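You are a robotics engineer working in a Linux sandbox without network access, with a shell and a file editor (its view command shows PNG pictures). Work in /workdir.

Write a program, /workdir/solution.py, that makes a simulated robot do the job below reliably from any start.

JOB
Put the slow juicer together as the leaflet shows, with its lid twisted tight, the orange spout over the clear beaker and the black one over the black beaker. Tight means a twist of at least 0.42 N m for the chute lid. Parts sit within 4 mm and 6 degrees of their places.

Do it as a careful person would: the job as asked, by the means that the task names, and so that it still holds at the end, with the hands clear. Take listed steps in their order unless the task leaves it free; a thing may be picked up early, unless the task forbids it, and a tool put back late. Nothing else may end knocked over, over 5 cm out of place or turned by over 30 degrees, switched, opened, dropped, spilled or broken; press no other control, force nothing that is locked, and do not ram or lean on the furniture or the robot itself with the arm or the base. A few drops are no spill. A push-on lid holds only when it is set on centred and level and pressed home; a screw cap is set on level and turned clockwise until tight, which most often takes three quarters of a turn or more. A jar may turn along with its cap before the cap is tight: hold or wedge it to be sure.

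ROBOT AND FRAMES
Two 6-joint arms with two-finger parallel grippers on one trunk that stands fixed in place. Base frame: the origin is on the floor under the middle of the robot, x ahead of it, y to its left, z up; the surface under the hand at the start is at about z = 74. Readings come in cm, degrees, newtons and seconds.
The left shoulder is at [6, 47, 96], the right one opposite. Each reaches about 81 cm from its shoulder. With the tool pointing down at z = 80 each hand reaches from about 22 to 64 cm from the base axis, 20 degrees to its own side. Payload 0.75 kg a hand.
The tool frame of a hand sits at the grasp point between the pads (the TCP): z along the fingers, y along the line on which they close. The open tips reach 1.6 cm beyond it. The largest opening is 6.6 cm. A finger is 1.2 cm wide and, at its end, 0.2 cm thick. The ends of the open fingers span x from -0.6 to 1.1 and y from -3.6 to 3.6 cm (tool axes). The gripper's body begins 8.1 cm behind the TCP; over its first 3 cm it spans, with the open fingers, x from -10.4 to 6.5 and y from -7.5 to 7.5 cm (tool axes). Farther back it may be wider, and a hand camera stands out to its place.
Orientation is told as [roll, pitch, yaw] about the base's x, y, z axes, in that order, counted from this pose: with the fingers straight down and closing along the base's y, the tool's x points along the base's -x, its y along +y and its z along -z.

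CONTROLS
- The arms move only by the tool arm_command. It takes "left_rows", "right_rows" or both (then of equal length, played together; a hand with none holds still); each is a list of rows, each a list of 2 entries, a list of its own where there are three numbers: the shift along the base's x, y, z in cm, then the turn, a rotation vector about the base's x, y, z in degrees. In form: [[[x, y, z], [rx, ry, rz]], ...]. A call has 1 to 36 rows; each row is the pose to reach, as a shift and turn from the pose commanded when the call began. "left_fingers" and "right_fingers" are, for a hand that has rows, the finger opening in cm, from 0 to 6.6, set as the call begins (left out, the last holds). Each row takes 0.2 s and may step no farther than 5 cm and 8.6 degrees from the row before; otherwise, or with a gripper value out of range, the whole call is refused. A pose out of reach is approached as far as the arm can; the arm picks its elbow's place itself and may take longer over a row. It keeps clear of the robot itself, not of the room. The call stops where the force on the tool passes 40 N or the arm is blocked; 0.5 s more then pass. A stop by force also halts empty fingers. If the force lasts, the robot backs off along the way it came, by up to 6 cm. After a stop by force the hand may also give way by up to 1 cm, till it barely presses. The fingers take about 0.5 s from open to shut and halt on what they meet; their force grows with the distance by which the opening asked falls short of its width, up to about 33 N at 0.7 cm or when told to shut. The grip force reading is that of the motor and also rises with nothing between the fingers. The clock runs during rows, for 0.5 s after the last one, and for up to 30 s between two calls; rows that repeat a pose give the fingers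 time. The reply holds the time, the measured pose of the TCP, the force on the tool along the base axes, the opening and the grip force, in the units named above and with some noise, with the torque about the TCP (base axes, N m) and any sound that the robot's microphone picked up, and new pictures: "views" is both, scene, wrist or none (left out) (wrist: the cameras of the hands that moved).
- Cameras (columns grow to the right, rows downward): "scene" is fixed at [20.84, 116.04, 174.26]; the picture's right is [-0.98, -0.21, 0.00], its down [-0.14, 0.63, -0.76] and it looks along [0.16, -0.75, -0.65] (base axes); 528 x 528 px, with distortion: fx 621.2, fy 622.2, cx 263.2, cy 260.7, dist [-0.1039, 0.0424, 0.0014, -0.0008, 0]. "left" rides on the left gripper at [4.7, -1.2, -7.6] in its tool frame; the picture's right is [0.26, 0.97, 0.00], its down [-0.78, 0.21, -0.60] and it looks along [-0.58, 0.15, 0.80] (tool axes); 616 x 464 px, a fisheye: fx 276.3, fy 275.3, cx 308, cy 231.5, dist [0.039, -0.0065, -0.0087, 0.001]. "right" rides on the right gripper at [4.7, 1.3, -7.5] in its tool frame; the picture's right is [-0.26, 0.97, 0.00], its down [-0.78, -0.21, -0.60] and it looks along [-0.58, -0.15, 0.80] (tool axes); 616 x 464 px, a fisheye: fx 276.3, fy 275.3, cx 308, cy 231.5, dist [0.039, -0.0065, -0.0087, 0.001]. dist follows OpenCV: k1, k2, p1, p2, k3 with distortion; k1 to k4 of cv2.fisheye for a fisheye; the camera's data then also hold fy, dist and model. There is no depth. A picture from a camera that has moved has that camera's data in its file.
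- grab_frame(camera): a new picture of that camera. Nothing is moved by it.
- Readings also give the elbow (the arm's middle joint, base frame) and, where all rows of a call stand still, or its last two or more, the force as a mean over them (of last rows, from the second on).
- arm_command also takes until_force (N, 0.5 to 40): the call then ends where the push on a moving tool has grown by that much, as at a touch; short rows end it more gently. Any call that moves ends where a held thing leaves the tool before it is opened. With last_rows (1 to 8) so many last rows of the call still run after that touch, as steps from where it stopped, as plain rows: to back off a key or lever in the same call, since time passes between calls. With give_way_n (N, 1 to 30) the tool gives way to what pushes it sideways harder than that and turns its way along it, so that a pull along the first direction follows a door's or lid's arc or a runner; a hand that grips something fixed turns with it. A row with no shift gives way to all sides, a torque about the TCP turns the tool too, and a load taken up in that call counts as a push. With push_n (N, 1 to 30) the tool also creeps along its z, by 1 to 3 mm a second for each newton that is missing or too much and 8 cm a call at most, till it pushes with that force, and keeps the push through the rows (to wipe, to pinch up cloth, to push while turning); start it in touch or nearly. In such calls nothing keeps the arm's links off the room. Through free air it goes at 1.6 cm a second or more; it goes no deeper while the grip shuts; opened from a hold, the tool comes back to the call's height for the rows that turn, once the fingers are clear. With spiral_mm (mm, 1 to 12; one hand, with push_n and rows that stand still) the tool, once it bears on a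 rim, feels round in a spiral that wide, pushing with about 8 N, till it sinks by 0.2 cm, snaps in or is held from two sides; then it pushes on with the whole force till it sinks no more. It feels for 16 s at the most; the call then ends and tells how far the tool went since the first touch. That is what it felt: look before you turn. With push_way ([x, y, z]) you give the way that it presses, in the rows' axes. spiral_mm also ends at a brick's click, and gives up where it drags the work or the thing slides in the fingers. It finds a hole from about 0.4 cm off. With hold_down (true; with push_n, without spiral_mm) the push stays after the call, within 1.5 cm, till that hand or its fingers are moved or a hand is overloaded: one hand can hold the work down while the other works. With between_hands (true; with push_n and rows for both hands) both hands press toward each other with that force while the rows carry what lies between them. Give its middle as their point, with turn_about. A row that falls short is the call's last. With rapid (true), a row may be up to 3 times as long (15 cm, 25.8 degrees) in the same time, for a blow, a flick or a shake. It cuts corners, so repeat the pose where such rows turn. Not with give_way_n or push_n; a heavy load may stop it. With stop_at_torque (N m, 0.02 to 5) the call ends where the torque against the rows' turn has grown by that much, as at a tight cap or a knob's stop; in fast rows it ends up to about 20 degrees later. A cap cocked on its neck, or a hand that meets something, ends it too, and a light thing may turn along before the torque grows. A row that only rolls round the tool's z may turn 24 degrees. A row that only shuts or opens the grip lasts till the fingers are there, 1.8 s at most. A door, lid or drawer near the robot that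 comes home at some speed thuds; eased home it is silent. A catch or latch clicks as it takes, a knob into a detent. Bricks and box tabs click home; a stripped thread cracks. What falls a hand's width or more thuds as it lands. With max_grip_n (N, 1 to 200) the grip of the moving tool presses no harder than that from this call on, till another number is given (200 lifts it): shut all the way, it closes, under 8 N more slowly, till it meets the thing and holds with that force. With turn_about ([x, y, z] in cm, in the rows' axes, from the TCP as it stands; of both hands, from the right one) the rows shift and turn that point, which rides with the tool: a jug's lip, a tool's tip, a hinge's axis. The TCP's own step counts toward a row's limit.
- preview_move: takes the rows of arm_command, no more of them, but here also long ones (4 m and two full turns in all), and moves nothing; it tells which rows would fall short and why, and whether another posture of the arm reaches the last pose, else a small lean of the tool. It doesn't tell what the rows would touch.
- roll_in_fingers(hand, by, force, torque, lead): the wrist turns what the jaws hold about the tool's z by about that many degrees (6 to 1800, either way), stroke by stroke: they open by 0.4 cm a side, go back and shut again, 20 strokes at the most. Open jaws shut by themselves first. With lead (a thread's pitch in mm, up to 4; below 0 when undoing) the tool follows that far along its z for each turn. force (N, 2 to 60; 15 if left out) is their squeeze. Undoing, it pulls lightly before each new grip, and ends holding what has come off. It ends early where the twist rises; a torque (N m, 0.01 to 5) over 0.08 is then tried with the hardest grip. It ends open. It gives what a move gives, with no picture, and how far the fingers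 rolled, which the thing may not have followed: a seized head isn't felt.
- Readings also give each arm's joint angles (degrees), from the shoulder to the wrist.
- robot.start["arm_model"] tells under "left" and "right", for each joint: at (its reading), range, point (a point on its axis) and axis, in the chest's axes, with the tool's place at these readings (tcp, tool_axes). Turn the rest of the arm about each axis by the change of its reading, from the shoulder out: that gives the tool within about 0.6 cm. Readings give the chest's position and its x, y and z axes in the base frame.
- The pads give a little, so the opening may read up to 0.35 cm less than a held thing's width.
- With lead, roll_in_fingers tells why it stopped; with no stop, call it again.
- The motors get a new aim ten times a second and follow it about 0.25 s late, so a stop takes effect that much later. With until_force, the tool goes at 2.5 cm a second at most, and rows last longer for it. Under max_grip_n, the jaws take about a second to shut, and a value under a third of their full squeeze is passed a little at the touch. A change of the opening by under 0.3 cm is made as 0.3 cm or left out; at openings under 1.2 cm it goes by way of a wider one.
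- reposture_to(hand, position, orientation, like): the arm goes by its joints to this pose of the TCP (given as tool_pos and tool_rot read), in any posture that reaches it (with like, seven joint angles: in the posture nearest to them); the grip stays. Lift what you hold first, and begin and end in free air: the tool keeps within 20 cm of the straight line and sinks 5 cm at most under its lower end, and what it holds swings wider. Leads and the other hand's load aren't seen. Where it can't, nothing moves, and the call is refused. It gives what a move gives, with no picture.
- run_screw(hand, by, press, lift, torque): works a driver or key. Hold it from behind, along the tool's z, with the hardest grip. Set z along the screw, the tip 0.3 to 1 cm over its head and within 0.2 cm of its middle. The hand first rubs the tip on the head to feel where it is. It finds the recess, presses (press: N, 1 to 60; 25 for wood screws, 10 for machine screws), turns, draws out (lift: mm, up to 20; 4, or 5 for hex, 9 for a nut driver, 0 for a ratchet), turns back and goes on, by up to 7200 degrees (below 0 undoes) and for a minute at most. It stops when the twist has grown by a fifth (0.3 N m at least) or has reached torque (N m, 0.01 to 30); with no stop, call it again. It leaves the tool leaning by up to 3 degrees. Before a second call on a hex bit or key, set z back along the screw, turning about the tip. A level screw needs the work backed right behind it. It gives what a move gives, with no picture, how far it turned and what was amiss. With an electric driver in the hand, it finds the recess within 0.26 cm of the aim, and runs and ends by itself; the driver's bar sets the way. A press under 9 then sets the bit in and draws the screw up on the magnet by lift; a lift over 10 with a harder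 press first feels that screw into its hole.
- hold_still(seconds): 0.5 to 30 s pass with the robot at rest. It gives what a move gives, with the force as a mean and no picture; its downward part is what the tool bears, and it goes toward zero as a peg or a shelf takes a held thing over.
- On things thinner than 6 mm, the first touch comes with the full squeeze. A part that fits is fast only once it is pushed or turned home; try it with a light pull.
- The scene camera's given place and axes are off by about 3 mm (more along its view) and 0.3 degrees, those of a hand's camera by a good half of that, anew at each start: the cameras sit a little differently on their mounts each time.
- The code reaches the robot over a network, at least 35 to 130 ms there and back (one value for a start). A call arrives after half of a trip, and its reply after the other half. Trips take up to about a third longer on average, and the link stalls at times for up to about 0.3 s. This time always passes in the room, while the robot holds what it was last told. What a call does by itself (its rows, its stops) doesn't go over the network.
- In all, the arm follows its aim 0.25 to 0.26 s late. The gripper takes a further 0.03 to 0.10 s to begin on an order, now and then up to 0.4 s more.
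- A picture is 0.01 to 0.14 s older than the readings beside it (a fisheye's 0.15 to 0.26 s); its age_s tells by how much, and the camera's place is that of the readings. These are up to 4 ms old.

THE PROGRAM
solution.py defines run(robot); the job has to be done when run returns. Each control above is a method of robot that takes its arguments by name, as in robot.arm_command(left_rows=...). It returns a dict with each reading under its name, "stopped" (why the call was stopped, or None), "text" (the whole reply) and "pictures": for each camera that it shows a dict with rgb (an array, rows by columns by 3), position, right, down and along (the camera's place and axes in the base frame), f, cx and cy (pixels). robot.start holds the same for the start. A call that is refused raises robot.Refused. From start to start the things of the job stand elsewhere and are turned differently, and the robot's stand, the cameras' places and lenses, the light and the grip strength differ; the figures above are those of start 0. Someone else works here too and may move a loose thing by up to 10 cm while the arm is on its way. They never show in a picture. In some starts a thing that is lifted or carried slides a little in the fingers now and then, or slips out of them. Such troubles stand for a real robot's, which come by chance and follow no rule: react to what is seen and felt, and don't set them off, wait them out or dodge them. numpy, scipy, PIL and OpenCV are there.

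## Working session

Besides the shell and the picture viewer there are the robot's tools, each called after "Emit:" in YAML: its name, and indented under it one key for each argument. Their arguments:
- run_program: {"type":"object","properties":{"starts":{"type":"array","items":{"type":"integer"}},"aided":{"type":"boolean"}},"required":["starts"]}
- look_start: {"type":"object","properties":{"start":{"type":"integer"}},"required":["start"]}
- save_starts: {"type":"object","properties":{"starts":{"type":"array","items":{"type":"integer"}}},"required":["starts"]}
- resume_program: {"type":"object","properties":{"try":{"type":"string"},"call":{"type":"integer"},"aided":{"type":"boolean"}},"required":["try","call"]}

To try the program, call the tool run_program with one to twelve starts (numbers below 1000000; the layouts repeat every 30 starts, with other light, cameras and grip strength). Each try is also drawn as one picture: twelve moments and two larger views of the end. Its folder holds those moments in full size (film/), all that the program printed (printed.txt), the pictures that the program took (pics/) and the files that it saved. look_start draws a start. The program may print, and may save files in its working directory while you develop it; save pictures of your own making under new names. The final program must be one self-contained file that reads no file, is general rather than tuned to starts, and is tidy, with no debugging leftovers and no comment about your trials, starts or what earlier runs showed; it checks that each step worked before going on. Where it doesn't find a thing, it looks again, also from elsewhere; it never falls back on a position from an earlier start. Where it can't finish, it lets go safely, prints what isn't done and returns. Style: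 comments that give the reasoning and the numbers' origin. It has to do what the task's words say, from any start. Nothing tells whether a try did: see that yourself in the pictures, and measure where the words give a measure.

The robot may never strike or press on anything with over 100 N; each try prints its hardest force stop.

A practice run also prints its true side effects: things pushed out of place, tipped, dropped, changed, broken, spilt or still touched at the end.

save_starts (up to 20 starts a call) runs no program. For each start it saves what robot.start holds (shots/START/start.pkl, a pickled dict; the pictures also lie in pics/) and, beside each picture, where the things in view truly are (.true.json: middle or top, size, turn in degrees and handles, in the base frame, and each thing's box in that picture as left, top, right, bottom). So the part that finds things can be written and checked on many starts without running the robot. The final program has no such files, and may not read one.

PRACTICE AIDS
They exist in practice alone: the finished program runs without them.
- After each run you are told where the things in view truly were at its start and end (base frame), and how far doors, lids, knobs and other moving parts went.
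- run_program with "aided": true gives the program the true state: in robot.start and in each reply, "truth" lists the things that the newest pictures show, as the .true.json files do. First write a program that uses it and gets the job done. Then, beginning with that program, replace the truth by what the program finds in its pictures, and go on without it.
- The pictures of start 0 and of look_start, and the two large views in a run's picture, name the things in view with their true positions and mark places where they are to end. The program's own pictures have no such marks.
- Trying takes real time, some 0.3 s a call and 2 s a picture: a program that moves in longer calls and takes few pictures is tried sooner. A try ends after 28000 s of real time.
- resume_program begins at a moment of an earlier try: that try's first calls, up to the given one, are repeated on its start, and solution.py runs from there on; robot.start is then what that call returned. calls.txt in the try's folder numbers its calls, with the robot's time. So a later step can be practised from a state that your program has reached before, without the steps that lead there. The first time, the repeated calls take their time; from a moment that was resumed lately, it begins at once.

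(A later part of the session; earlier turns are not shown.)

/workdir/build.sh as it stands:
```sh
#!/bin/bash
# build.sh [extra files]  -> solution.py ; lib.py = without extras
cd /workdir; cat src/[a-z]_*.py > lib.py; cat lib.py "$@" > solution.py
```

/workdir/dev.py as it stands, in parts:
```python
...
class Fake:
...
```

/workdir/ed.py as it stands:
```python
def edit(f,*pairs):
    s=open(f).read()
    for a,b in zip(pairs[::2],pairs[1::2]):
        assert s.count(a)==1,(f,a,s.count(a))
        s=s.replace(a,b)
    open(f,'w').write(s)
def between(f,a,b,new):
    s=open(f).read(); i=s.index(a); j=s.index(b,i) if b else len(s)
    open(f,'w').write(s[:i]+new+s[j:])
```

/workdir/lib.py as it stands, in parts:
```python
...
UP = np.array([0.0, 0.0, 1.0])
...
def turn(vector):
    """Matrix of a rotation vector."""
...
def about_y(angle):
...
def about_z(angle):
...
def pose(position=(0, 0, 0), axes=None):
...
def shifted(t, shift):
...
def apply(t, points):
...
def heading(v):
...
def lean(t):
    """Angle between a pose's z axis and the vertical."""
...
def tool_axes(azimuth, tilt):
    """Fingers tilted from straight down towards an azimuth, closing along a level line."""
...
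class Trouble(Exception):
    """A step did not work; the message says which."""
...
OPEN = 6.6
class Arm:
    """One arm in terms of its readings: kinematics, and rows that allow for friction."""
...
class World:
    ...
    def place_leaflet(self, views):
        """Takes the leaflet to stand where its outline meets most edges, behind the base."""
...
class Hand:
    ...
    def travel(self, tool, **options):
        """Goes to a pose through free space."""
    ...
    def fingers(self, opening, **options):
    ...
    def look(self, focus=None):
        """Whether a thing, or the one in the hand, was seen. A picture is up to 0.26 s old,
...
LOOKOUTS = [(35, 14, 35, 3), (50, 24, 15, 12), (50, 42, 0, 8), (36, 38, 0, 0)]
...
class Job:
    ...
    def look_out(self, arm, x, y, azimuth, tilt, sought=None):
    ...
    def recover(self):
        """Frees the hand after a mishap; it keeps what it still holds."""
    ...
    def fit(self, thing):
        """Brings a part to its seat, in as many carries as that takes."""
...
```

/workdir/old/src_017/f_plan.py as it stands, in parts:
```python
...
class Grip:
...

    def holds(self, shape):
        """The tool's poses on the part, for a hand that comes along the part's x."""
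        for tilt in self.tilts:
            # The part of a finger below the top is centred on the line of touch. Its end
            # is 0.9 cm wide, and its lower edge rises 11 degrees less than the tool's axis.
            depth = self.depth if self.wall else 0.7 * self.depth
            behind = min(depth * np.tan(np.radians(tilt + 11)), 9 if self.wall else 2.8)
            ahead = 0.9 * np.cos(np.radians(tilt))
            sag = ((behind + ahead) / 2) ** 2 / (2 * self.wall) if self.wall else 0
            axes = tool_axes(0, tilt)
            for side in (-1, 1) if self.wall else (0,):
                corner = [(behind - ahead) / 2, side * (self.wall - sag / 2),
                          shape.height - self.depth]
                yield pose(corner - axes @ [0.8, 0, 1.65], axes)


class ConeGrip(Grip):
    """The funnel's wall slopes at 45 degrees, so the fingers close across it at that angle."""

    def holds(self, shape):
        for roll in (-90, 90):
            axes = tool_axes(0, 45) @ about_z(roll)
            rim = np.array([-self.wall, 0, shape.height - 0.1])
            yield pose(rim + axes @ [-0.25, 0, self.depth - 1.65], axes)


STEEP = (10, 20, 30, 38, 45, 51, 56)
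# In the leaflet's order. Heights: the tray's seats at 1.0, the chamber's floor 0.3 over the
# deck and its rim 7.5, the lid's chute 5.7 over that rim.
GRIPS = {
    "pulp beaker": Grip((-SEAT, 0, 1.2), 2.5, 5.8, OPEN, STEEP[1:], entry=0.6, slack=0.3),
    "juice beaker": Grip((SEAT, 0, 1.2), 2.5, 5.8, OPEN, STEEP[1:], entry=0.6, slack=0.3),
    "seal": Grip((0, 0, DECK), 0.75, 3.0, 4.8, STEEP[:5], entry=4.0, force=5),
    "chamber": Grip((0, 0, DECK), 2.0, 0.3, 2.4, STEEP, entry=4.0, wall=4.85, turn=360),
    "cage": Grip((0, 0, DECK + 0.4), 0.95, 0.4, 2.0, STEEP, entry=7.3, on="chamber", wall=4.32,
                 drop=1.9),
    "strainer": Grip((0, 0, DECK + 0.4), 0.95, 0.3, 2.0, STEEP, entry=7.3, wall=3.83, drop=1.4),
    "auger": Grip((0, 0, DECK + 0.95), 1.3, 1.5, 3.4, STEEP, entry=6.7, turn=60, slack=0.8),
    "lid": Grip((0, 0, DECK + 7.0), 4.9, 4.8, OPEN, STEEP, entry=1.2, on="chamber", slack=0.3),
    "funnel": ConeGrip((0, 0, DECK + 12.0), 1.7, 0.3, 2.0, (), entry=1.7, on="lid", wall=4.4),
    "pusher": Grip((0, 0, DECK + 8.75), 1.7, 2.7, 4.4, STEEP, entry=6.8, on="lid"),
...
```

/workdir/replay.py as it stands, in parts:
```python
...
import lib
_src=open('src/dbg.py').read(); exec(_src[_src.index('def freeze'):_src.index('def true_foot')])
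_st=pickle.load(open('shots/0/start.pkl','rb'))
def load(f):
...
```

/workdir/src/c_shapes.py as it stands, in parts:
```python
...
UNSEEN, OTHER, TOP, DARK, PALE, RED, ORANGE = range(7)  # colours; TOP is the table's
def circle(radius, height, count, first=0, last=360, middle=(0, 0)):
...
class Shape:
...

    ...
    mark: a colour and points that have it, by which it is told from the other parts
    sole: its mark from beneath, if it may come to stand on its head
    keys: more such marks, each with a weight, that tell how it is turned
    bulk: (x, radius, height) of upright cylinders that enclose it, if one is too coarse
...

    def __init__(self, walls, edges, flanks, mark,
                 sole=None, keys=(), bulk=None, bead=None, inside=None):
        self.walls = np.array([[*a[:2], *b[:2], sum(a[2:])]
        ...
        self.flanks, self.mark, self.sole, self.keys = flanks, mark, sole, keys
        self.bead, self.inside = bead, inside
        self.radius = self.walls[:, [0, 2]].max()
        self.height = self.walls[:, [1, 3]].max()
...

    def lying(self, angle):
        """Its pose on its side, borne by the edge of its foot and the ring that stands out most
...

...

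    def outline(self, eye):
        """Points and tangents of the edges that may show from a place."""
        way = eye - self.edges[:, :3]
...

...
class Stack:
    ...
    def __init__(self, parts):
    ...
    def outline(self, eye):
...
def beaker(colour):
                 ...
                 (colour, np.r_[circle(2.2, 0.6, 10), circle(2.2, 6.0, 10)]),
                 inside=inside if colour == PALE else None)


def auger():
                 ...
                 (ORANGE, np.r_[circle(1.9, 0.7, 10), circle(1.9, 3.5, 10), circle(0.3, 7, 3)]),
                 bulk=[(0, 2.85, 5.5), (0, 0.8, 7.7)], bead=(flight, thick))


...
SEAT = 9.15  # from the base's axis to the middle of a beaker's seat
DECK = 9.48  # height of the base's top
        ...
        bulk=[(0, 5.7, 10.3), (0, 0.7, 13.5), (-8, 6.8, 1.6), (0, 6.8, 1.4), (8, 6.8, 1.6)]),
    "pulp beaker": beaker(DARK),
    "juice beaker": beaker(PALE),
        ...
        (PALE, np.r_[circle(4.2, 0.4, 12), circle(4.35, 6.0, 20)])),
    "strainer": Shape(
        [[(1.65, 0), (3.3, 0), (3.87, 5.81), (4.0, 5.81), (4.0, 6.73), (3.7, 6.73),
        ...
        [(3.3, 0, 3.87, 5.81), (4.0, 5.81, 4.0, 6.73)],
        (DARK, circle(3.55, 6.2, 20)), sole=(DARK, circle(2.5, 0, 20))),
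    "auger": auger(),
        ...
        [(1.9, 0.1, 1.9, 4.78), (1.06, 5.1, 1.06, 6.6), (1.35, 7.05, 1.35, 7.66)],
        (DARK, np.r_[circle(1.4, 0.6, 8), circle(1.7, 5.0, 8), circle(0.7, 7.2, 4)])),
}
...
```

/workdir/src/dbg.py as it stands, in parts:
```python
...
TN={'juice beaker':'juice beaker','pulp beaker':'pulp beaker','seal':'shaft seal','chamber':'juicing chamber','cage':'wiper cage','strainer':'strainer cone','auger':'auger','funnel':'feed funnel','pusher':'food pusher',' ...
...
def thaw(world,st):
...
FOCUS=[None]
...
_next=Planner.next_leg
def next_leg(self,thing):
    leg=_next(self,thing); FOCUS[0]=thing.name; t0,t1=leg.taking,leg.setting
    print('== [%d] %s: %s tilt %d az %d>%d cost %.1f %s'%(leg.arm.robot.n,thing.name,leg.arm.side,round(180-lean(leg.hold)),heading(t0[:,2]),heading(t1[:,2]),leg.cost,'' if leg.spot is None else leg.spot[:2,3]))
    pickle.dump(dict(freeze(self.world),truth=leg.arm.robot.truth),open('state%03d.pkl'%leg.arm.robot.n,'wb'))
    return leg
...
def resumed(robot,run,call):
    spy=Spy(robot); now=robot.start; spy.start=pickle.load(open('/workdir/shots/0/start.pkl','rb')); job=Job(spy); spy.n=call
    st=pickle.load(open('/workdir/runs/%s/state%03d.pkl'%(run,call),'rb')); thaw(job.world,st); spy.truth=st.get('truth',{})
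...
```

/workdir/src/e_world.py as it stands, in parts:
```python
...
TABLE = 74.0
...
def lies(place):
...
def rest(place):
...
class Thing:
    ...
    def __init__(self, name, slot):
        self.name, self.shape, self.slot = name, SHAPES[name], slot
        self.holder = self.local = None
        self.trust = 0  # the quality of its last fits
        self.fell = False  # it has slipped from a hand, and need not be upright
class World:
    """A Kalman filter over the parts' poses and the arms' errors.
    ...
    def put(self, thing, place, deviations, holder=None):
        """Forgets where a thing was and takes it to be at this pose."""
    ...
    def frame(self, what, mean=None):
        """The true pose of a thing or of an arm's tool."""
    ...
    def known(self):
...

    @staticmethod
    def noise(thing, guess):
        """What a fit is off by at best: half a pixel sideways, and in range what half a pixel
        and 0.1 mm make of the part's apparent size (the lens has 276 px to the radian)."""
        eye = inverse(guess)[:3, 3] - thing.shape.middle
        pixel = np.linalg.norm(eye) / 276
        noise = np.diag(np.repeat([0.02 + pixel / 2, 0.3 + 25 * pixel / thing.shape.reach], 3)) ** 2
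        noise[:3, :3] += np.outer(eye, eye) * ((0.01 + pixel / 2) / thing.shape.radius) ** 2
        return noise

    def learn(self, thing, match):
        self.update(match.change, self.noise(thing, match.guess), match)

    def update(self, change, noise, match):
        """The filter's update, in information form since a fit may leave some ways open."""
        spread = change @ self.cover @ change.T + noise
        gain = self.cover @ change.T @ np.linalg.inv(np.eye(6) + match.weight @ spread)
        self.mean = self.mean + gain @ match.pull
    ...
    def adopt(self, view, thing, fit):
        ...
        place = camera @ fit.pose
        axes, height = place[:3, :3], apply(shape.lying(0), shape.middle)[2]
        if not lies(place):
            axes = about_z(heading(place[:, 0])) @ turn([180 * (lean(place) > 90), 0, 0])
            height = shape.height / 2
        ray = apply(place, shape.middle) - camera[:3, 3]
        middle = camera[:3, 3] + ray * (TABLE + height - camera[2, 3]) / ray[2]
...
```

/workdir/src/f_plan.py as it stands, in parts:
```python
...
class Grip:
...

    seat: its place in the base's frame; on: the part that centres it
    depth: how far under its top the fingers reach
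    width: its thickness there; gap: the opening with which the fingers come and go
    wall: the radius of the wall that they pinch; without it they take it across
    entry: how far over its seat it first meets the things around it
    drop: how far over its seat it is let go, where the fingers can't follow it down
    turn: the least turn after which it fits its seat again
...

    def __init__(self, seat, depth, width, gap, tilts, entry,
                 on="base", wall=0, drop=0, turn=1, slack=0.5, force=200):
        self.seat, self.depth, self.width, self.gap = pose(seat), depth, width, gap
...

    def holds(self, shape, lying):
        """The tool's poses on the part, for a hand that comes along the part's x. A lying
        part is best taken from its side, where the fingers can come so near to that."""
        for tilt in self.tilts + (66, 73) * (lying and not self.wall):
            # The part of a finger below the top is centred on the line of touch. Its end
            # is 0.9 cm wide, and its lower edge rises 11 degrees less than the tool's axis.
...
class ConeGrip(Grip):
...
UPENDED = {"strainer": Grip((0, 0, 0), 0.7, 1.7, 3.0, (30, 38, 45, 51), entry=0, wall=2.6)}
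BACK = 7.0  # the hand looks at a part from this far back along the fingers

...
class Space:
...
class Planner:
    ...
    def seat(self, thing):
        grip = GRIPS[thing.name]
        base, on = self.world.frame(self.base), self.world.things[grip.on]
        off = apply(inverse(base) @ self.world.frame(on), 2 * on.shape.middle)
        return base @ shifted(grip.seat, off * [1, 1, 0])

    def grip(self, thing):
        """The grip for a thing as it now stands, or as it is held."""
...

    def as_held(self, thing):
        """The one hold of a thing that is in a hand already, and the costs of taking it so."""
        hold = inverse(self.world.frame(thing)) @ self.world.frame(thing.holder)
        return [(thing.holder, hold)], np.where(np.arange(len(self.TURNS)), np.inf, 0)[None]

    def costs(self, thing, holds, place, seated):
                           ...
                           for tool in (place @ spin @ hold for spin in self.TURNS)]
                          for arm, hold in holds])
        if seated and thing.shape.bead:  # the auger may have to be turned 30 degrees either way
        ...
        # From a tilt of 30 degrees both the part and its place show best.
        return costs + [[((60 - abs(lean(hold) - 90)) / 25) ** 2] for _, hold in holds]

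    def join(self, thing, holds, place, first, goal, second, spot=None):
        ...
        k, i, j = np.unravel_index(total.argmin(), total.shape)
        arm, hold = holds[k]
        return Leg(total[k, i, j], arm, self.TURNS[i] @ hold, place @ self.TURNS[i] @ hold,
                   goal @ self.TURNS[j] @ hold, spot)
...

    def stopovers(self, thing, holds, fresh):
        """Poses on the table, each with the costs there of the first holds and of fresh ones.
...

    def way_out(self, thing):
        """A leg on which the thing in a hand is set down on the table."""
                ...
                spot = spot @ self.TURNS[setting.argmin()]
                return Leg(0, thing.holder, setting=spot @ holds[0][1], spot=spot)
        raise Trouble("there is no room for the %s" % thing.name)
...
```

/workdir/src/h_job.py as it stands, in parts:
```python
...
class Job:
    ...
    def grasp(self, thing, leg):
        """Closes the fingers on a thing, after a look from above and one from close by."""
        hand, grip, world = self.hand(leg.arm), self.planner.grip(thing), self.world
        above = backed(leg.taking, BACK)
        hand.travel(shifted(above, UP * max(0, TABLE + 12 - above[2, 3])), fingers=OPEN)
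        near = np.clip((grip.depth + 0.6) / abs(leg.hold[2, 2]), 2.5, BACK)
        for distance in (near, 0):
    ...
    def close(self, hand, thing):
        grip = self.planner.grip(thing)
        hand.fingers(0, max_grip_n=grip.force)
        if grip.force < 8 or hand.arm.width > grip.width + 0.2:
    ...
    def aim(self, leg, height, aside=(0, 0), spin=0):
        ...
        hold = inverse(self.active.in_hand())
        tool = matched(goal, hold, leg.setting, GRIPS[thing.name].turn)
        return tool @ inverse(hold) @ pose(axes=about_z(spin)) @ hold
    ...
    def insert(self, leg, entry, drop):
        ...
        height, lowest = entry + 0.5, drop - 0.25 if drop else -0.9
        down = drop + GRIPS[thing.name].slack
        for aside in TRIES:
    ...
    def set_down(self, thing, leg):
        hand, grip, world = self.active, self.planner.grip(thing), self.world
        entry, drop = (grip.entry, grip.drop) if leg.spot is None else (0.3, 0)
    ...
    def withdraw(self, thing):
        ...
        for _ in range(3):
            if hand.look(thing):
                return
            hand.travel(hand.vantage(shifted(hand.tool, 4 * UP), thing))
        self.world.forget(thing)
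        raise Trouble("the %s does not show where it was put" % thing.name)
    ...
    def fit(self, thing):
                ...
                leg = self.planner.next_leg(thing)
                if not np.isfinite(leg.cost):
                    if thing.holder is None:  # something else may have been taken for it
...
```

```bash
cd /workdir && export OMP_NUM_THREADS=1 OPENBLAS_NUM_THREADS=1 && python - <<'E'
from ed import *
f='src/c_shapes.py'
edit(f,'''    sole: its mark from beneath, if it may come to stand on its head
''','''    slants: the angles at which it may come to lie after a fall; flat parts stay upright
    sole: its mark from beneath, if it may come to stand on its head
''')
edit(f,'''                 sole=None, keys=(), bulk=None, bead=None, inside=None):''','''                 slants=(), sole=None, keys=(), bulk=None, bead=None, inside=None):''')
edit(f,'''        self.bead, self.inside = bead, inside
''','''        self.slants, self.bead, self.inside = slants, bead, inside
''')
between(f,'    def lying(self, angle):','    def outline(self, eye):\n        """Points and tangents of the edges that may','''    def resting(self, axes):
        """Its pose with these axes, its middle over the origin and its lowest point at 0."""
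        r, z = self.walls[:, :4].reshape(-1, 2).T
        height = (r * np.hypot(*axes[2, :2]) - z * axes[2, 2]).max()
        if self.bead:
            height = max(height, self.bead[1] - (self.bead[0][:, :3] @ axes[2]).min())
        return pose(UP * height - axes @ self.middle * [1, 1, 0], axes)

    def fallen(self):
        """Its poses on the table after a fall, other than upright."""
        ways = [*itertools.product(range(0, 360, 30), self.slants), *[(0, 180)] * bool(self.sole)]
        return [self.resting(about_z(angle) @ about_y(slant)) for angle, slant in ways]

''')
edit(f,'''                 inside=inside if colour == PALE else None)''','''                 slants=[90], inside=inside if colour == PALE else None)''')
edit(f,'''                 bulk=[(0, 2.85, 5.5), (0, 0.8, 7.7)], bead=(flight, thick))''','''                 slants=[90, 113], bulk=[(0, 2.85, 5.5), (0, 0.8, 7.7)], bead=(flight, thick))''')
edit(f,'''(DARK, circle(3.55, 6.2, 20)), sole=''','''(DARK, circle(3.55, 6.2, 20)), slants=[83], sole=''')
edit(f,'''circle(1.7, 5.0, 8), circle(0.7, 7.2, 4)])),''','''circle(1.7, 5.0, 8), circle(0.7, 7.2, 4)]), slants=[85]),''')
f='src/e_world.py'
edit(f,'''        axes, height = place[:3, :3], apply(shape.lying(0), shape.middle)[2]
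        if not lies(place):
            axes = about_z(heading(place[:, 0])) @ turn([180 * (lean(place) > 90), 0, 0])
            height = shape.height / 2
''','''        axes, height = place[:3, :3], apply(shape.resting(place[:3, :3]), shape.middle)[2]
        if not lies(place):
            axes = about_z(heading(place[:, 0])) @ turn([180 * (lean(place) > 90), 0, 0])
            height = shape.height / 2
''')
edit(f,'''        self.holder = self.local = None
''','''        self.holder = self.local = self.grip = None
''')

f='src/f_plan.py'
edit(f,'''    def __init__(self, seat, depth, width, gap, tilts, entry,
                 on="base",''','''    def __init__(self, depth, width, gap, tilts, seat=(0, 0, 0), entry=0,
                 on="base",''')
edit(f,'''    seat: its place in the base's frame; on: the part that centres it
    depth: how far under its top the fingers reach
    width: its thickness there; gap: the opening with which the fingers come and go
''','''    depth: how far under its top the fingers reach
    width: its thickness there; gap: the opening with which the fingers come and go
    tilts: the angles between the fingers and its axis from which the planner chooses
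    seat: its place in the base's frame; on: the part that centres it
''')
edit(f,'''    def holds(self, shape, lying):
        """The tool's poses on the part, for a hand that comes along the part's x. A lying
        part is best taken from its side, where the fingers can come so near to that."""
        for tilt in self.tilts + (66, 73) * (lying and not self.wall):
''','''    def holds(self, shape):
        """The tool's poses on the part, for a hand that comes along the part's x."""
        for tilt in self.tilts:
''')
between(f,'''    def holds(self, shape, lying):
        for roll''','BACK = 7.0','''    def holds(self, shape):
        for tilt, roll in itertools.product(self.tilts, (-90, 90)):
            axes = tool_axes(0, tilt) @ about_z(roll)
            rim = np.array([-self.wall, 0, shape.height - 0.1])
            yield pose(rim + axes @ [-0.25, 0, self.depth - 1.65], axes)


class BodyGrip(Grip):
    """Across a lying part, with the pads' middle on its axis. The wrist can't roll all round,
    so from 90 degrees on the hand is the other way up."""

    def holds(self, shape):
        for tilt in self.tilts:
            axes = tool_axes(0, tilt) @ about_z(180 * (tilt >= 90))
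            yield pose(UP * (shape.height - self.depth) - axes @ [0.35, 0, 0.6], axes)


class FootGrip(Grip):
    """On a part that stands on its head."""

    def holds(self, shape):
        return [shape.upended @ hold for hold in super().holds(shape)]


STEEP = (10, 20, 30, 38, 45, 51, 56)
SIDEWAYS = (50, 58, 64, 69, 90, 110)
# In the leaflet's order. Heights: the tray's seats at 1.0, the chamber's floor 0.3 over the
# deck and its rim 7.5, the lid's chute 5.7 over that rim.
GRIPS = {
    "pulp beaker": Grip(2.5, 5.8, OPEN, STEEP[1:], (-SEAT, 0, 1.2), entry=0.6, slack=0.3),
    "juice beaker": Grip(2.5, 5.8, OPEN, STEEP[1:], (SEAT, 0, 1.2), entry=0.6, slack=0.3),
    "seal": Grip(0.75, 3.0, 4.8, STEEP[:5], UP * DECK, entry=4.0, force=5),
    "chamber": Grip(2.0, 0.3, 2.4, STEEP, UP * DECK, entry=4.0, wall=4.85, turn=360),
    "cage": Grip(0.95, 0.4, 2.0, STEEP, UP * (DECK + 0.4), entry=7.3, on="chamber", wall=4.32,
                 drop=1.9),
    "strainer": Grip(0.95, 0.3, 2.0, STEEP, UP * (DECK + 0.4), entry=7.3, wall=3.83, drop=1.4),
    "auger": Grip(1.3, 1.5, 3.4, STEEP, UP * (DECK + 0.95), entry=6.7, turn=60, slack=0.8),
    "lid": Grip(4.9, 4.8, OPEN, STEEP, UP * (DECK + 7.0), entry=1.2, on="chamber", slack=0.3),
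    "funnel": ConeGrip(1.7, 0.3, 2.0, [45], UP * (DECK + 12.0), entry=1.7, on="lid", wall=4.4),
    "pusher": Grip(1.7, 2.7, 4.4, STEEP, UP * (DECK + 8.75), entry=6.8, on="lid"),
}
# A fallen part is first put right on the table. The strainer, on its head, is pinched between
# the hole in its floor and its outside; lying, it is taken by its rim as usual.
LYING = {"pulp beaker": BodyGrip(2.6, 5.8, OPEN, SIDEWAYS),
         "juice beaker": BodyGrip(2.6, 5.8, OPEN, SIDEWAYS),
         "auger": BodyGrip(4.9, 5.3, OPEN, SIDEWAYS),
         "pusher": BodyGrip(4.2, 3.8, 5.6, SIDEWAYS)}
UPENDED = {"strainer": FootGrip(0.7, 1.7, 3.0, STEEP[2:6], wall=2.6)}
''')
between(f,'    def grip(self, thing):','    def as_held(self, thing):','''    @staticmethod
    def grip(thing, place):
        special = LYING if lies(place) else UPENDED if lean(place) > 90 else GRIPS
        return special.get(thing.name, GRIPS[thing.name])

    def space(self, arm, thing, grip, seated):
        """The room for the fingers about a thing; on the stack they work close to the rest."""
        touch = [thing]
        if seated and "beaker" not in thing.name:
            touch += [t for t in self.world.known() if self.base in (t, t.holder)
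                      and "beaker" not in t.name]
        return Space(self.world, arm, grip.gap, absent=[thing], touch=touch)

    def holds(self, thing, grip):
        return [(arm, grip, hold) for arm in self.world.arms for hold in grip.holds(thing.shape)]

''')
edit(f,'return [(thing.holder, hold)], np.where(np.arange(len(self.TURNS)), np.inf, 0)[None]','''costs = np.where(np.arange(len(self.TURNS)), np.inf, 0)
        return [(thing.holder, thing.grip, hold)], costs[None]''')
edit(f,'''        grip = GRIPS[thing.name]
        lift = UP * (grip.entry - grip.drop + 1.5 if seated else 3.0)
        spaces = {arm: self.space(arm, thing, seated) for arm in self.world.arms}
''','''        grip = holds[0][1]
        lift = UP * (grip.entry - grip.drop + 1.5 if seated else 3.0)
        spaces = {arm: self.space(arm, thing, grip, seated) for arm in self.world.arms}
''')
edit(f,'''                          for arm, hold in holds])''','''                          for arm, _, hold in holds])''')
edit(f,'''** 2] for _, hold in holds]''','''** 2] for *_, hold in holds]''')
edit(f,'''        arm, hold = holds[k]
        return Leg(total''','''        arm, _, hold = holds[k]
        return Leg(total''')
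between(f,'    def stopovers(self, thing, holds, fresh):','    def way_out(self, thing):','''    def stopovers(self, thing, holds, taking):
        """Legs to places on the table, each with the cost of going on from there to the seat."""
        place, grip = self.world.frame(thing), GRIPS[thing.name]
        fresh, seat = self.holds(thing, grip), shifted(self.seat(thing), UP * grip.drop)
        last = self.costs(thing, fresh, seat, True)
        for spot in itertools.islice(self.free_spots(thing), 8):
            coming, leaving = (self.costs(thing, h, spot, False) for h in (holds, fresh))
            for k in range(0, len(self.TURNS), 2) if thing.shape.keys else (0,):
                turned = spot @ self.TURNS[k]
                yield (self.join(thing, holds, place, taking, turned, np.roll(coming, -k, 1), turned),
                       self.join(thing, fresh, turned, np.roll(leaving, -k, 1), seat, last).cost)

    def layovers(self, thing, holds, taking):
        """Legs that lay a fallen thing down, each with the cost of taking it up from there."""
        place, shape = self.world.frame(thing), thing.shape
        for spot in itertools.islice(self.free_spots(thing), 3):
            for angle in range(0, 360, 45):
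                lying = spot @ shape.resting(about_z(angle) @ about_y(shape.slants[-1]))
                coming = self.costs(thing, holds, lying, False)
                raising = [h for h in self.holds(thing, self.grip(thing, lying)) if lean(h[2]) > 95]
                yield (self.join(thing, holds, place, taking, lying, coming, lying),
                       self.costs(thing, raising, lying, False).min())

    def next_leg(self, thing):
        """Straight to its seat if a hand can; else to a place on the table from which one can.
        A fallen thing that no hand can stand up is first laid another way."""
        place, usual = self.world.frame(thing), GRIPS[thing.name]
        if thing.holder in self.world.arms:
            holds, taking = self.as_held(thing)
        else:
            thing.grip = self.grip(thing, place)
            holds = self.holds(thing, thing.grip)
            taking = self.costs(thing, holds, place, thing.holder is self.base)
        best, least = None, np.inf
        if thing.grip is usual:
            seat = shifted(self.seat(thing), UP * usual.drop)
            best = self.join(thing, holds, place, taking, seat, self.costs(thing, holds, seat, True))
            least = best.cost - 10  # a second carry is worth avoiding
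        for legs in (self.stopovers, self.layovers)[:1 + thing.fell * bool(thing.shape.slants)]:
            if least < (6 if legs == self.stopovers else np.inf):
                break
            for leg, further in legs(thing, holds, taking):
                if leg.cost + further < least:
                    best, least = leg, leg.cost + further
                if least < 6:
                    break
        return best if least < np.inf else None

''')
edit(f,'setting=spot @ holds[0][1], spot=spot)','setting=spot @ holds[0][2], spot=spot)')
edit(f,'''        arm, hold = holds[k]
        return Leg(arcs''','''        arm, lid.grip, hold = holds[k]
        return Leg(arcs''')
f='src/h_job.py'
edit(f,'hand, grip, world = self.hand(leg.arm), self.planner.grip(thing), self.world','hand, grip, world = self.hand(leg.arm), thing.grip, self.world')
edit(f,'''        grip = self.planner.grip(thing)
        hand.fingers(0''','''        grip = thing.grip
        hand.fingers(0''')
edit(f,'hand, grip, world = self.active, self.planner.grip(thing), self.world','hand, grip, world = self.active, thing.grip, self.world')
edit(f,'tool = matched(goal, hold, leg.setting, GRIPS[thing.name].turn)','tool = matched(goal, hold, leg.setting, thing.grip.turn)')
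edit(f,'down = drop + GRIPS[thing.name].slack','down = drop + thing.grip.slack')
edit(f,'if not np.isfinite(leg.cost):','if leg is None:')
edit(f,'near = np.clip((grip.depth + 0.6) / abs(leg.hold[2, 2]), 2.5, BACK)','near = np.clip((grip.depth + 0.6) / max(abs(leg.hold[2, 2]), 0.1), 2.5, BACK)')
edit(f,'''            if hand.look(thing):
                return
            hand.travel(hand.vantage''','''            if hand.look(thing):
                return
            if thing.local is not None:
                hand.travel(hand.vantage''')
edit('src/dbg.py','''leg=_next(self,thing); FOCUS[0]=thing.name; t0,t1''','''leg=_next(self,thing); FOCUS[0]=thing.name
    if leg is None: print('== no leg for',thing.name,self.world.frame(thing)[:3,2:].T); return None
    t0,t1''')
edit('src/dbg.py',"'' if leg.spot is None else leg.spot[:2,3]))","'' if leg.spot is None else '%s lean %.0f'%(leg.spot[:2,3],lean(leg.spot))))")
E
cat > pl2.py <<'E'
from replay import *
f=sys.argv[1]; st=pickle.load(open(f,'rb'))
arms=[Arm(Fake(_st0:=pickle.load(open('shots/0/start.pkl','rb'))),s) for s in('left','right')]
for name,sl in (('pulp beaker',90),('pusher',85),('strainer',180),('strainer',83),('auger',90),('auger',113)):
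  for ang in (0,60,120,180,240,300) if sl<180 else (0,):
    W=World(arms); thaw(W,st); P=Planner(W); th=W.things[name]; th.fell=True; p=W.frame(th)[:3,3]*[1,1,0]+UP*TABLE
    W.put(th,pose(p)@th.shape.resting(about_z(ang)@about_y(sl)),[.1]*6); out='%s %d %d %s:'%(name,sl,ang,p[:2].round())
    for k in range(4):
        t0=time.time(); leg=P.next_leg(th)
        if leg is None: out+=' NONE %.0fs'%(time.time()-t0); break
        out+=' | %s c%.1f h%.0f %.0f>%.0f %s %.0fs'%(leg.arm.side[0],leg.cost,180-lean(leg.hold),180-lean(leg.taking),180-lean(leg.setting),'seat' if leg.spot is None else 'lean%.0f'%lean(leg.spot),time.time()-t0)
        if leg.spot is None: break
        W.put(th,leg.spot,[.1]*6)
    print(out,flush=True)
E
./build.sh src/dbg.py src/drop_hook.txt; python pl2.py runs/018_start38/state025.pkl
```

```text
pulp beaker 90 0 [51.00 57.00]: | l c9.7 h64 32>64 lean0 1s | l c1.3 h20 20>20 seat 0s
pulp beaker 90 60 [51.00 57.00]: | l c4.9 h50 44>50 lean0 1s | l c1.4 h20 20>20 seat 0s
pulp beaker 90 120 [51.00 57.00]: | l c4.2 h50 41>50 lean0 1s | l c1.3 h20 20>20 seat 0s
pulp beaker 90 180 [51.00 57.00]: | l c13.6 h69 23>69 lean0 1s | l c1.3 h20 20>20 seat 0s
pulp beaker 90 240 [51.00 57.00]: | l c4.4 h50 44>50 lean0 1s | l c1.4 h20 20>20 seat 0s
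pulp beaker 90 300 [51.00 57.00]: | l c4.9 h50 40>50 lean0 1s | l c1.4 h20 20>20 seat 0s
pusher 85 0 [ 29.00 -34.00]: | r c4.1 h50 36>50 lean0 1s | l c1.0 h20 20>20 seat 0s
pusher 85 60 [ 29.00 -34.00]: | r c4.1 h50 36>50 lean0 1s | l c1.0 h20 20>20 seat 0s
pusher 85 120 [ 29.00 -34.00]: | r c5.2 h50 39>50 lean0 2s | l c1.2 h20 20>20 seat 0s
pusher 85 180 [ 29.00 -34.00]: | r c7.4 h110 27>27 lean85 5s | l c6.3 h58 27>58 lean0 2s | l c0.7 h20 20>20 seat 0s
pusher 85 240 [ 29.00 -34.00]: | r c8.3 h50 39>50 lean0 2s | l c1.2 h20 20>20 seat 0s
pusher 85 300 [ 29.00 -34.00]: | r c4.6 h50 36>50 lean0 1s | l c1.0 h20 20>20 seat 0s
strainer 180 0 [ 47.00 -20.00]: | r c8.4 h135 45>55 lean83 7s | l c3.2 h38 61>38 seat 0s
strainer 83 0 [ 47.00 -20.00]: | r c11.0 h56 53>56 seat 0s
strainer 83 60 [ 47.00 -20.00]: NONE 11s
strainer 83 120 [ 47.00 -20.00]: | r c1.9 h45 39>45 seat 0s
strainer 83 180 [ 47.00 -20.00]: | r c3.1 h45 42>45 seat 0s
strainer 83 240 [ 47.00 -20.00]: | r c3.2 h45 51>45 seat 0s
strainer 83 300 [ 47.00 -20.00]: | r c3.7 h51 37>51 seat 0s
auger 90 0 [ 34.00 -10.00]: | r c4.4 h50 41>50 lean0 0s | l c0.9 h20 20>20 seat 0s
auger 90 60 [ 34.00 -10.00]: | l c10.8 h58 33>58 lean0 2s | l c0.8 h20 20>20 seat 0s
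auger 90 120 [ 34.00 -10.00]: | r c3.4 h50 41>50 lean0 0s | l c0.9 h20 20>20 seat 0s
auger 90 180 [ 34.00 -10.00]: | r c10.2 h58 32>58 lean0 2s | l c0.9 h20 20>20 seat 0s
auger 90 240 [ 34.00 -10.00]: | r c7.8 h50 44>50 lean0 2s | l c1.0 h30 30>30 seat 0s
auger 90 300 [ 34.00 -10.00]: | r c8.3 h58 37>58 lean0 2s | l c0.9 h20 20>20 seat 0s
auger 113 0 [ 34.00 -10.00]: | r c21.7 h64 50>64 lean0 2s | l c0.9 h20 20>20 seat 0s
auger 113 60 [ 34.00 -10.00]: | l c20.0 h64 57>64 lean0 2s | l c0.7 h20 20>20 seat 0s
auger 113 120 [ 34.00 -10.00]: | r c11.5 h64 50>64 lean0 2s | l c0.9 h20 20>20 seat 0s
auger 113 180 [ 34.00 -10.00]: | r c5.4 h110 10>3 lean113 4s | r c13.1 h64 50>64 lean0 2s | l c0.8 h20 20>20 seat 0s
auger 113 240 [ 34.00 -10.00]: | r c5.3 h110 3>3 lean113 4s | r c13.1 h64 50>64 lean0 2s | l c0.8 h20 20>20 seat 0s
auger 113 300 [ 34.00 -10.00]: | r c14.2 h64 53>64 lean0 2s | l c0.9 h20 20>20 seat 0s
```

```bash
cd /workdir && cat > src/stand_hook.txt <<'E'

class Done(Exception): pass
_nl=Planner.next_leg
def nl(self,thing):
    if thing.fell and thing.holder is None and lean(self.world.frame(thing))<30: raise Done()
    return _nl(self,thing)
Planner.next_leg=nl
_seat=Planner.seat
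Planner.seat=lambda self,thing: self.world.frame(self.base)@GRIPS[thing.name].seat
def assemble(self):
    views=[self.look_out(arm,*l) for arm in self.hands for l in LOOKOUTS]; self.find(self.base); self.world.place_leaflet(views)
    for name in ('auger','pusher','juice beaker'):
        DROP.add(name)
        try: self.fit(self.things[name])
        except Done: t=self.active.arm.robot.truth[TN[name]]; print('UPRIGHT',name,t['centre'],t['tilt'])
        except Trouble as e: print('FAILED',name,e); self.recover()
Job.assemble=assemble
_find=Job.find; COUNT={}
def find(self,thing):
    COUNT[thing.name]=COUNT.get(thing.name,0)+1
    if COUNT[thing.name]>4: raise Trouble('give up')
    _find(self,thing)
Job.find=find
Job.on_seat=lambda s,t: False
E
./build.sh src/dbg.py src/drop_hook.txt src/stand_hook.txt
```

```text
(no output)
```

Emit:
run_program:
  starts: [36,38,42,43,44,46]
  aided: true

```text
start 36: the program ran to its end; ended at 858 s after 301 calls; force stops 0; side effects: none; picture: runs/024_start36/film.png
truly, at the start (base frame, cm): juice beaker middle [55.1, -20.4, 77.3], turned 88.0 degrees; pulp beaker middle [58.9, 49.1, 77.3], turned -146.0 degrees; shaft seal middle [46.3, 37.0, 74.5], turned -137.0 degrees; juicing chamber middle [61.7, 36.5, 77.7], turned -175.0 degrees; wiper cage middle [44.8, -36.9, 77.2], turned 78.0 degrees; strainer cone middle [65.8, -25.4, 77.4], turned 40.0 degrees; auger middle [32.8, -7.8, 77.8], turned 118.0 degrees; feed funnel middle [38.4, 5.5, 75.7], turned 4.0 degrees; food pusher middle [57.9, -10.8, 77.9], turned -39.0 degrees; chute lid middle [40.8, 52.8, 77.3], turned -156.0 degrees; slow juicer base middle [53.0, 8.0, 80.7], turned -90.0 degrees
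truly, at the end (base frame, cm): juice beaker middle [58.2, -22.0, 77.3], turned 70.0 degrees; pulp beaker middle [58.9, 49.1, 77.3], turned -146.0 degrees; shaft seal middle [46.3, 37.0, 74.5], turned -137.0 degrees; juicing chamber middle [61.7, 36.5, 77.7], turned -175.0 degrees; wiper cage middle [44.8, -36.9, 77.2], turned 78.0 degrees; strainer cone middle [66.1, -25.5, 77.4], turned 40.0 degrees; auger middle [13.9, -15.0, 8.4], turned -126.0 degrees; feed funnel middle [38.4, 5.5, 75.7], turned 4.0 degrees; food pusher middle [63.5, -9.8, 77.9], turned -38.0 degrees; chute lid middle [40.8, 52.8, 77.3], turned -156.0 degrees
END calls 301 t 858

start 38: the program ran to its end; ended at 374 s after 159 calls; force stops 0; side effects: none; picture: runs/024_start38/film.png
truly, at the start (base frame, cm): juice beaker middle [53.3, -34.8, 77.3], turned -23.0 degrees; pulp beaker middle [51.2, 57.5, 77.3], turned -105.0 degrees; shaft seal middle [35.0, 46.8, 74.5], turned -69.0 degrees; juicing chamber middle [57.7, 35.5, 77.7], turned -139.0 degrees; wiper cage middle [62.8, -12.6, 77.2], turned -157.0 degrees; strainer cone middle [47.3, -19.7, 77.4], turned 21.0 degrees; auger middle [34.8, -10.1, 77.8], turned -125.0 degrees; feed funnel middle [33.2, 20.3, 75.7], turned 89.0 degrees; food pusher middle [29.1, -33.5, 77.9], turned -126.0 degrees; chute lid middle [34.8, 57.7, 77.3], turned 85.0 degrees; slow juicer base middle [48.0, 8.0, 80.7], turned -90.0 degrees
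truly, at the end (base frame, cm): juice beaker middle [52.8, -37.7, 77.3], turned -38.0 degrees; pulp beaker middle [51.2, 57.5, 77.3], turned -105.0 degrees; shaft seal middle [35.0, 46.8, 74.5], turned -69.0 degrees; juicing chamber middle [57.7, 35.5, 77.7], turned -139.0 degrees; wiper cage middle [62.8, -12.6, 77.2], turned -157.0 degrees; strainer cone middle [47.3, -19.7, 77.4], turned 21.0 degrees; auger middle [48.0, -10.1, 76.7], turned -92.0 degrees; feed funnel middle [33.2, 20.3, 75.7], turned 89.0 degrees; food pusher middle [31.0, 0.5, 77.9], turned 108.0 degrees; chute lid middle [34.8, 57.7, 77.3], turned 85.0 degrees
END calls 159 t 374

start 42: the program ran to its end; ended at 384 s after 214 calls; force stops 0; side effects: none; picture: runs/024_start42/film.png
truly, at the start (base frame, cm): juice beaker middle [48.8, -26.2, 77.3], turned -83.0 degrees; pulp beaker middle [59.2, 30.3, 77.3], turned 102.0 degrees; shaft seal middle [39.0, 30.2, 74.5], turned 175.0 degrees; juicing chamber middle [49.5, 16.5, 77.7], turned 162.0 degrees; wiper cage middle [63.8, -16.1, 77.2], turned -61.0 degrees; strainer cone middle [53.7, -41.2, 77.4], turned 58.0 degrees; auger middle [29.2, -38.4, 77.8], turned -137.0 degrees; feed funnel middle [30.8, -11.2, 75.7], turned -174.0 degrees; food pusher middle [28.8, -27.6, 77.9], turned 172.0 degrees; chute lid middle [34.1, 41.2, 77.3], turned 24.0 degrees; slow juicer base middle [48.0, -7.0, 80.7], turned -90.0 degrees
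truly, at the end (base frame, cm): juice beaker middle [35.1, -30.3, 76.9], turned 35.0 degrees; pulp beaker middle [59.2, 30.3, 77.3], turned 102.0 degrees; shaft seal middle [39.0, 30.2, 74.5], turned 175.0 degrees; juicing chamber middle [49.5, 16.5, 77.7], turned 162.0 degrees; wiper cage middle [63.8, -16.1, 77.2], turned -61.0 degrees; strainer cone middle [53.7, -41.2, 77.4], turned 58.0 degrees; auger middle [31.7, 14.1, 77.8], turned 110.0 degrees; feed funnel middle [30.8, -11.2, 75.7], turned -174.0 degrees; food pusher middle [30.4, -33.1, 77.9], turned 171.0 degrees; chute lid middle [34.1, 41.2, 77.3], turned 24.0 degrees
END calls 214 t 384

start 43: the program ran to its end; ended at 594 s after 309 calls; force stops 0; side effects: slow auger on the floor; picture: runs/024_start43/film.png
truly, at the start (base frame, cm): juice beaker middle [47.5, -19.7, 77.3], turned 148.0 degrees; pulp beaker middle [53.0, 48.3, 77.3], turned -1.0 degrees; shaft seal middle [37.8, 33.8, 74.5], turned -78.0 degrees; juicing chamber middle [48.1, 30.5, 77.7], turned -103.0 degrees; wiper cage middle [67.2, -25.4, 77.2], turned -23.0 degrees; strainer cone middle [34.0, -26.5, 77.4], turned 82.0 degrees; auger middle [31.9, -13.8, 77.8], turned -148.0 degrees; feed funnel middle [32.8, 19.5, 75.7], turned -44.0 degrees; food pusher middle [35.7, -5.0, 77.9], turned -111.0 degrees; chute lid middle [32.6, 49.4, 77.3], turned -96.0 degrees; slow juicer base middle [48.0, 3.0, 80.7], turned -90.0 degrees
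truly, at the end (base frame, cm): juice beaker middle [45.7, -19.2, 77.3], turned 148.0 degrees; pulp beaker middle [53.0, 48.3, 77.3], turned -1.0 degrees; shaft seal middle [37.8, 33.8, 74.5], turned -78.0 degrees; juicing chamber middle [48.1, 30.5, 77.7], turned -103.0 degrees; wiper cage middle [67.2, -25.4, 77.2], turned -23.0 degrees; strainer cone middle [34.1, -27.0, 77.4], turned 85.0 degrees; feed funnel middle [32.8, 19.5, 75.7], turned -44.0 degrees; food pusher middle [38.1, -0.2, 77.9], turned -111.0 degrees; chute lid middle [32.6, 49.4, 77.3], turned -96.0 degrees
END calls 309 t 594

start 44: the program ran to its end; ended at 203 s after 116 calls; force stops 0; side effects: none; picture: runs/024_start44/film.png
truly, at the start (base frame, cm): juice beaker middle [40.5, -41.2, 77.3], turned 170.0 degrees; pulp beaker middle [30.6, 12.9, 77.3], turned -53.0 degrees; shaft seal middle [34.0, 32.8, 74.5], turned -24.0 degrees; juicing chamber middle [49.0, 21.8, 77.7], turned 166.0 degrees; wiper cage middle [38.6, -23.9, 77.2], turned -123.0 degrees; strainer cone middle [59.9, -35.5, 77.4], turned 46.0 degrees; auger middle [63.2, -21.1, 77.8], turned -46.0 degrees; feed funnel middle [32.7, 0.3, 75.7], turned 88.0 degrees; food pusher middle [43.4, -49.3, 77.9], turned 103.0 degrees; chute lid middle [48.1, 42.5, 77.3], turned 130.0 degrees; slow juicer base middle [48.0, -2.0, 80.7], turned -90.0 degrees
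truly, at the end (base frame, cm): juice beaker middle [37.0, -49.3, 77.3], turned 158.0 degrees; pulp beaker middle [30.6, 12.9, 77.3], turned -53.0 degrees; shaft seal middle [34.0, 32.8, 74.5], turned -24.0 degrees; juicing chamber middle [49.0, 21.8, 77.7], turned 166.0 degrees; wiper cage middle [38.6, -23.9, 77.2], turned -123.0 degrees; strainer cone middle [59.9, -35.5, 77.4], turned 46.0 degrees; auger middle [60.7, -19.7, 77.8], turned -48.0 degrees; feed funnel middle [32.7, 0.3, 75.7], turned 88.0 degrees; food pusher middle [27.3, -7.1, 77.9], turned -167.0 degrees; chute lid middle [48.1, 42.5, 77.3], turned 130.0 degrees
END calls 116 t 203

start 46: the program ran to its end; ended at 1511 s after 554 calls; force stops 0; side effects: slow juice cup on the floor; slow auger on the floor; picture: runs/024_start46/film.png
truly, at the start (base frame, cm): juice beaker middle [34.5, -10.6, 77.3], turned 77.0 degrees; pulp beaker middle [58.0, 46.0, 77.3], turned 166.0 degrees; shaft seal middle [39.8, 17.0, 74.5], turned -30.0 degrees; juicing chamber middle [58.5, 31.9, 77.7], turned 177.0 degrees; wiper cage middle [38.8, -29.6, 77.2], turned 89.0 degrees; strainer cone middle [53.6, -19.6, 77.4], turned 119.0 degrees; auger middle [38.5, 3.5, 77.8], turned 92.0 degrees; feed funnel middle [41.0, 35.4, 75.7], turned 44.0 degrees; food pusher middle [42.2, -20.4, 77.9], turned -95.0 degrees; chute lid middle [45.1, 52.3, 77.3], turned -148.0 degrees; slow juicer base middle [53.0, 8.0, 80.7], turned -90.0 degrees
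truly, at the end (base frame, cm): pulp beaker middle [58.0, 46.0, 77.3], turned 166.0 degrees; shaft seal middle [39.8, 17.0, 74.5], turned -30.0 degrees; juicing chamber middle [58.5, 31.9, 77.7], turned 177.0 degrees; wiper cage middle [38.8, -29.6, 77.2], turned 89.0 degrees; strainer cone middle [53.6, -19.6, 77.4], turned 119.0 degrees; feed funnel middle [41.0, 35.4, 75.7], turned 44.0 degrees; food pusher middle [41.5, 3.2, 77.9], turned -56.0 degrees; chute lid middle [45.1, 52.3, 77.3], turned -148.0 degrees
END calls 554 t 1511
```

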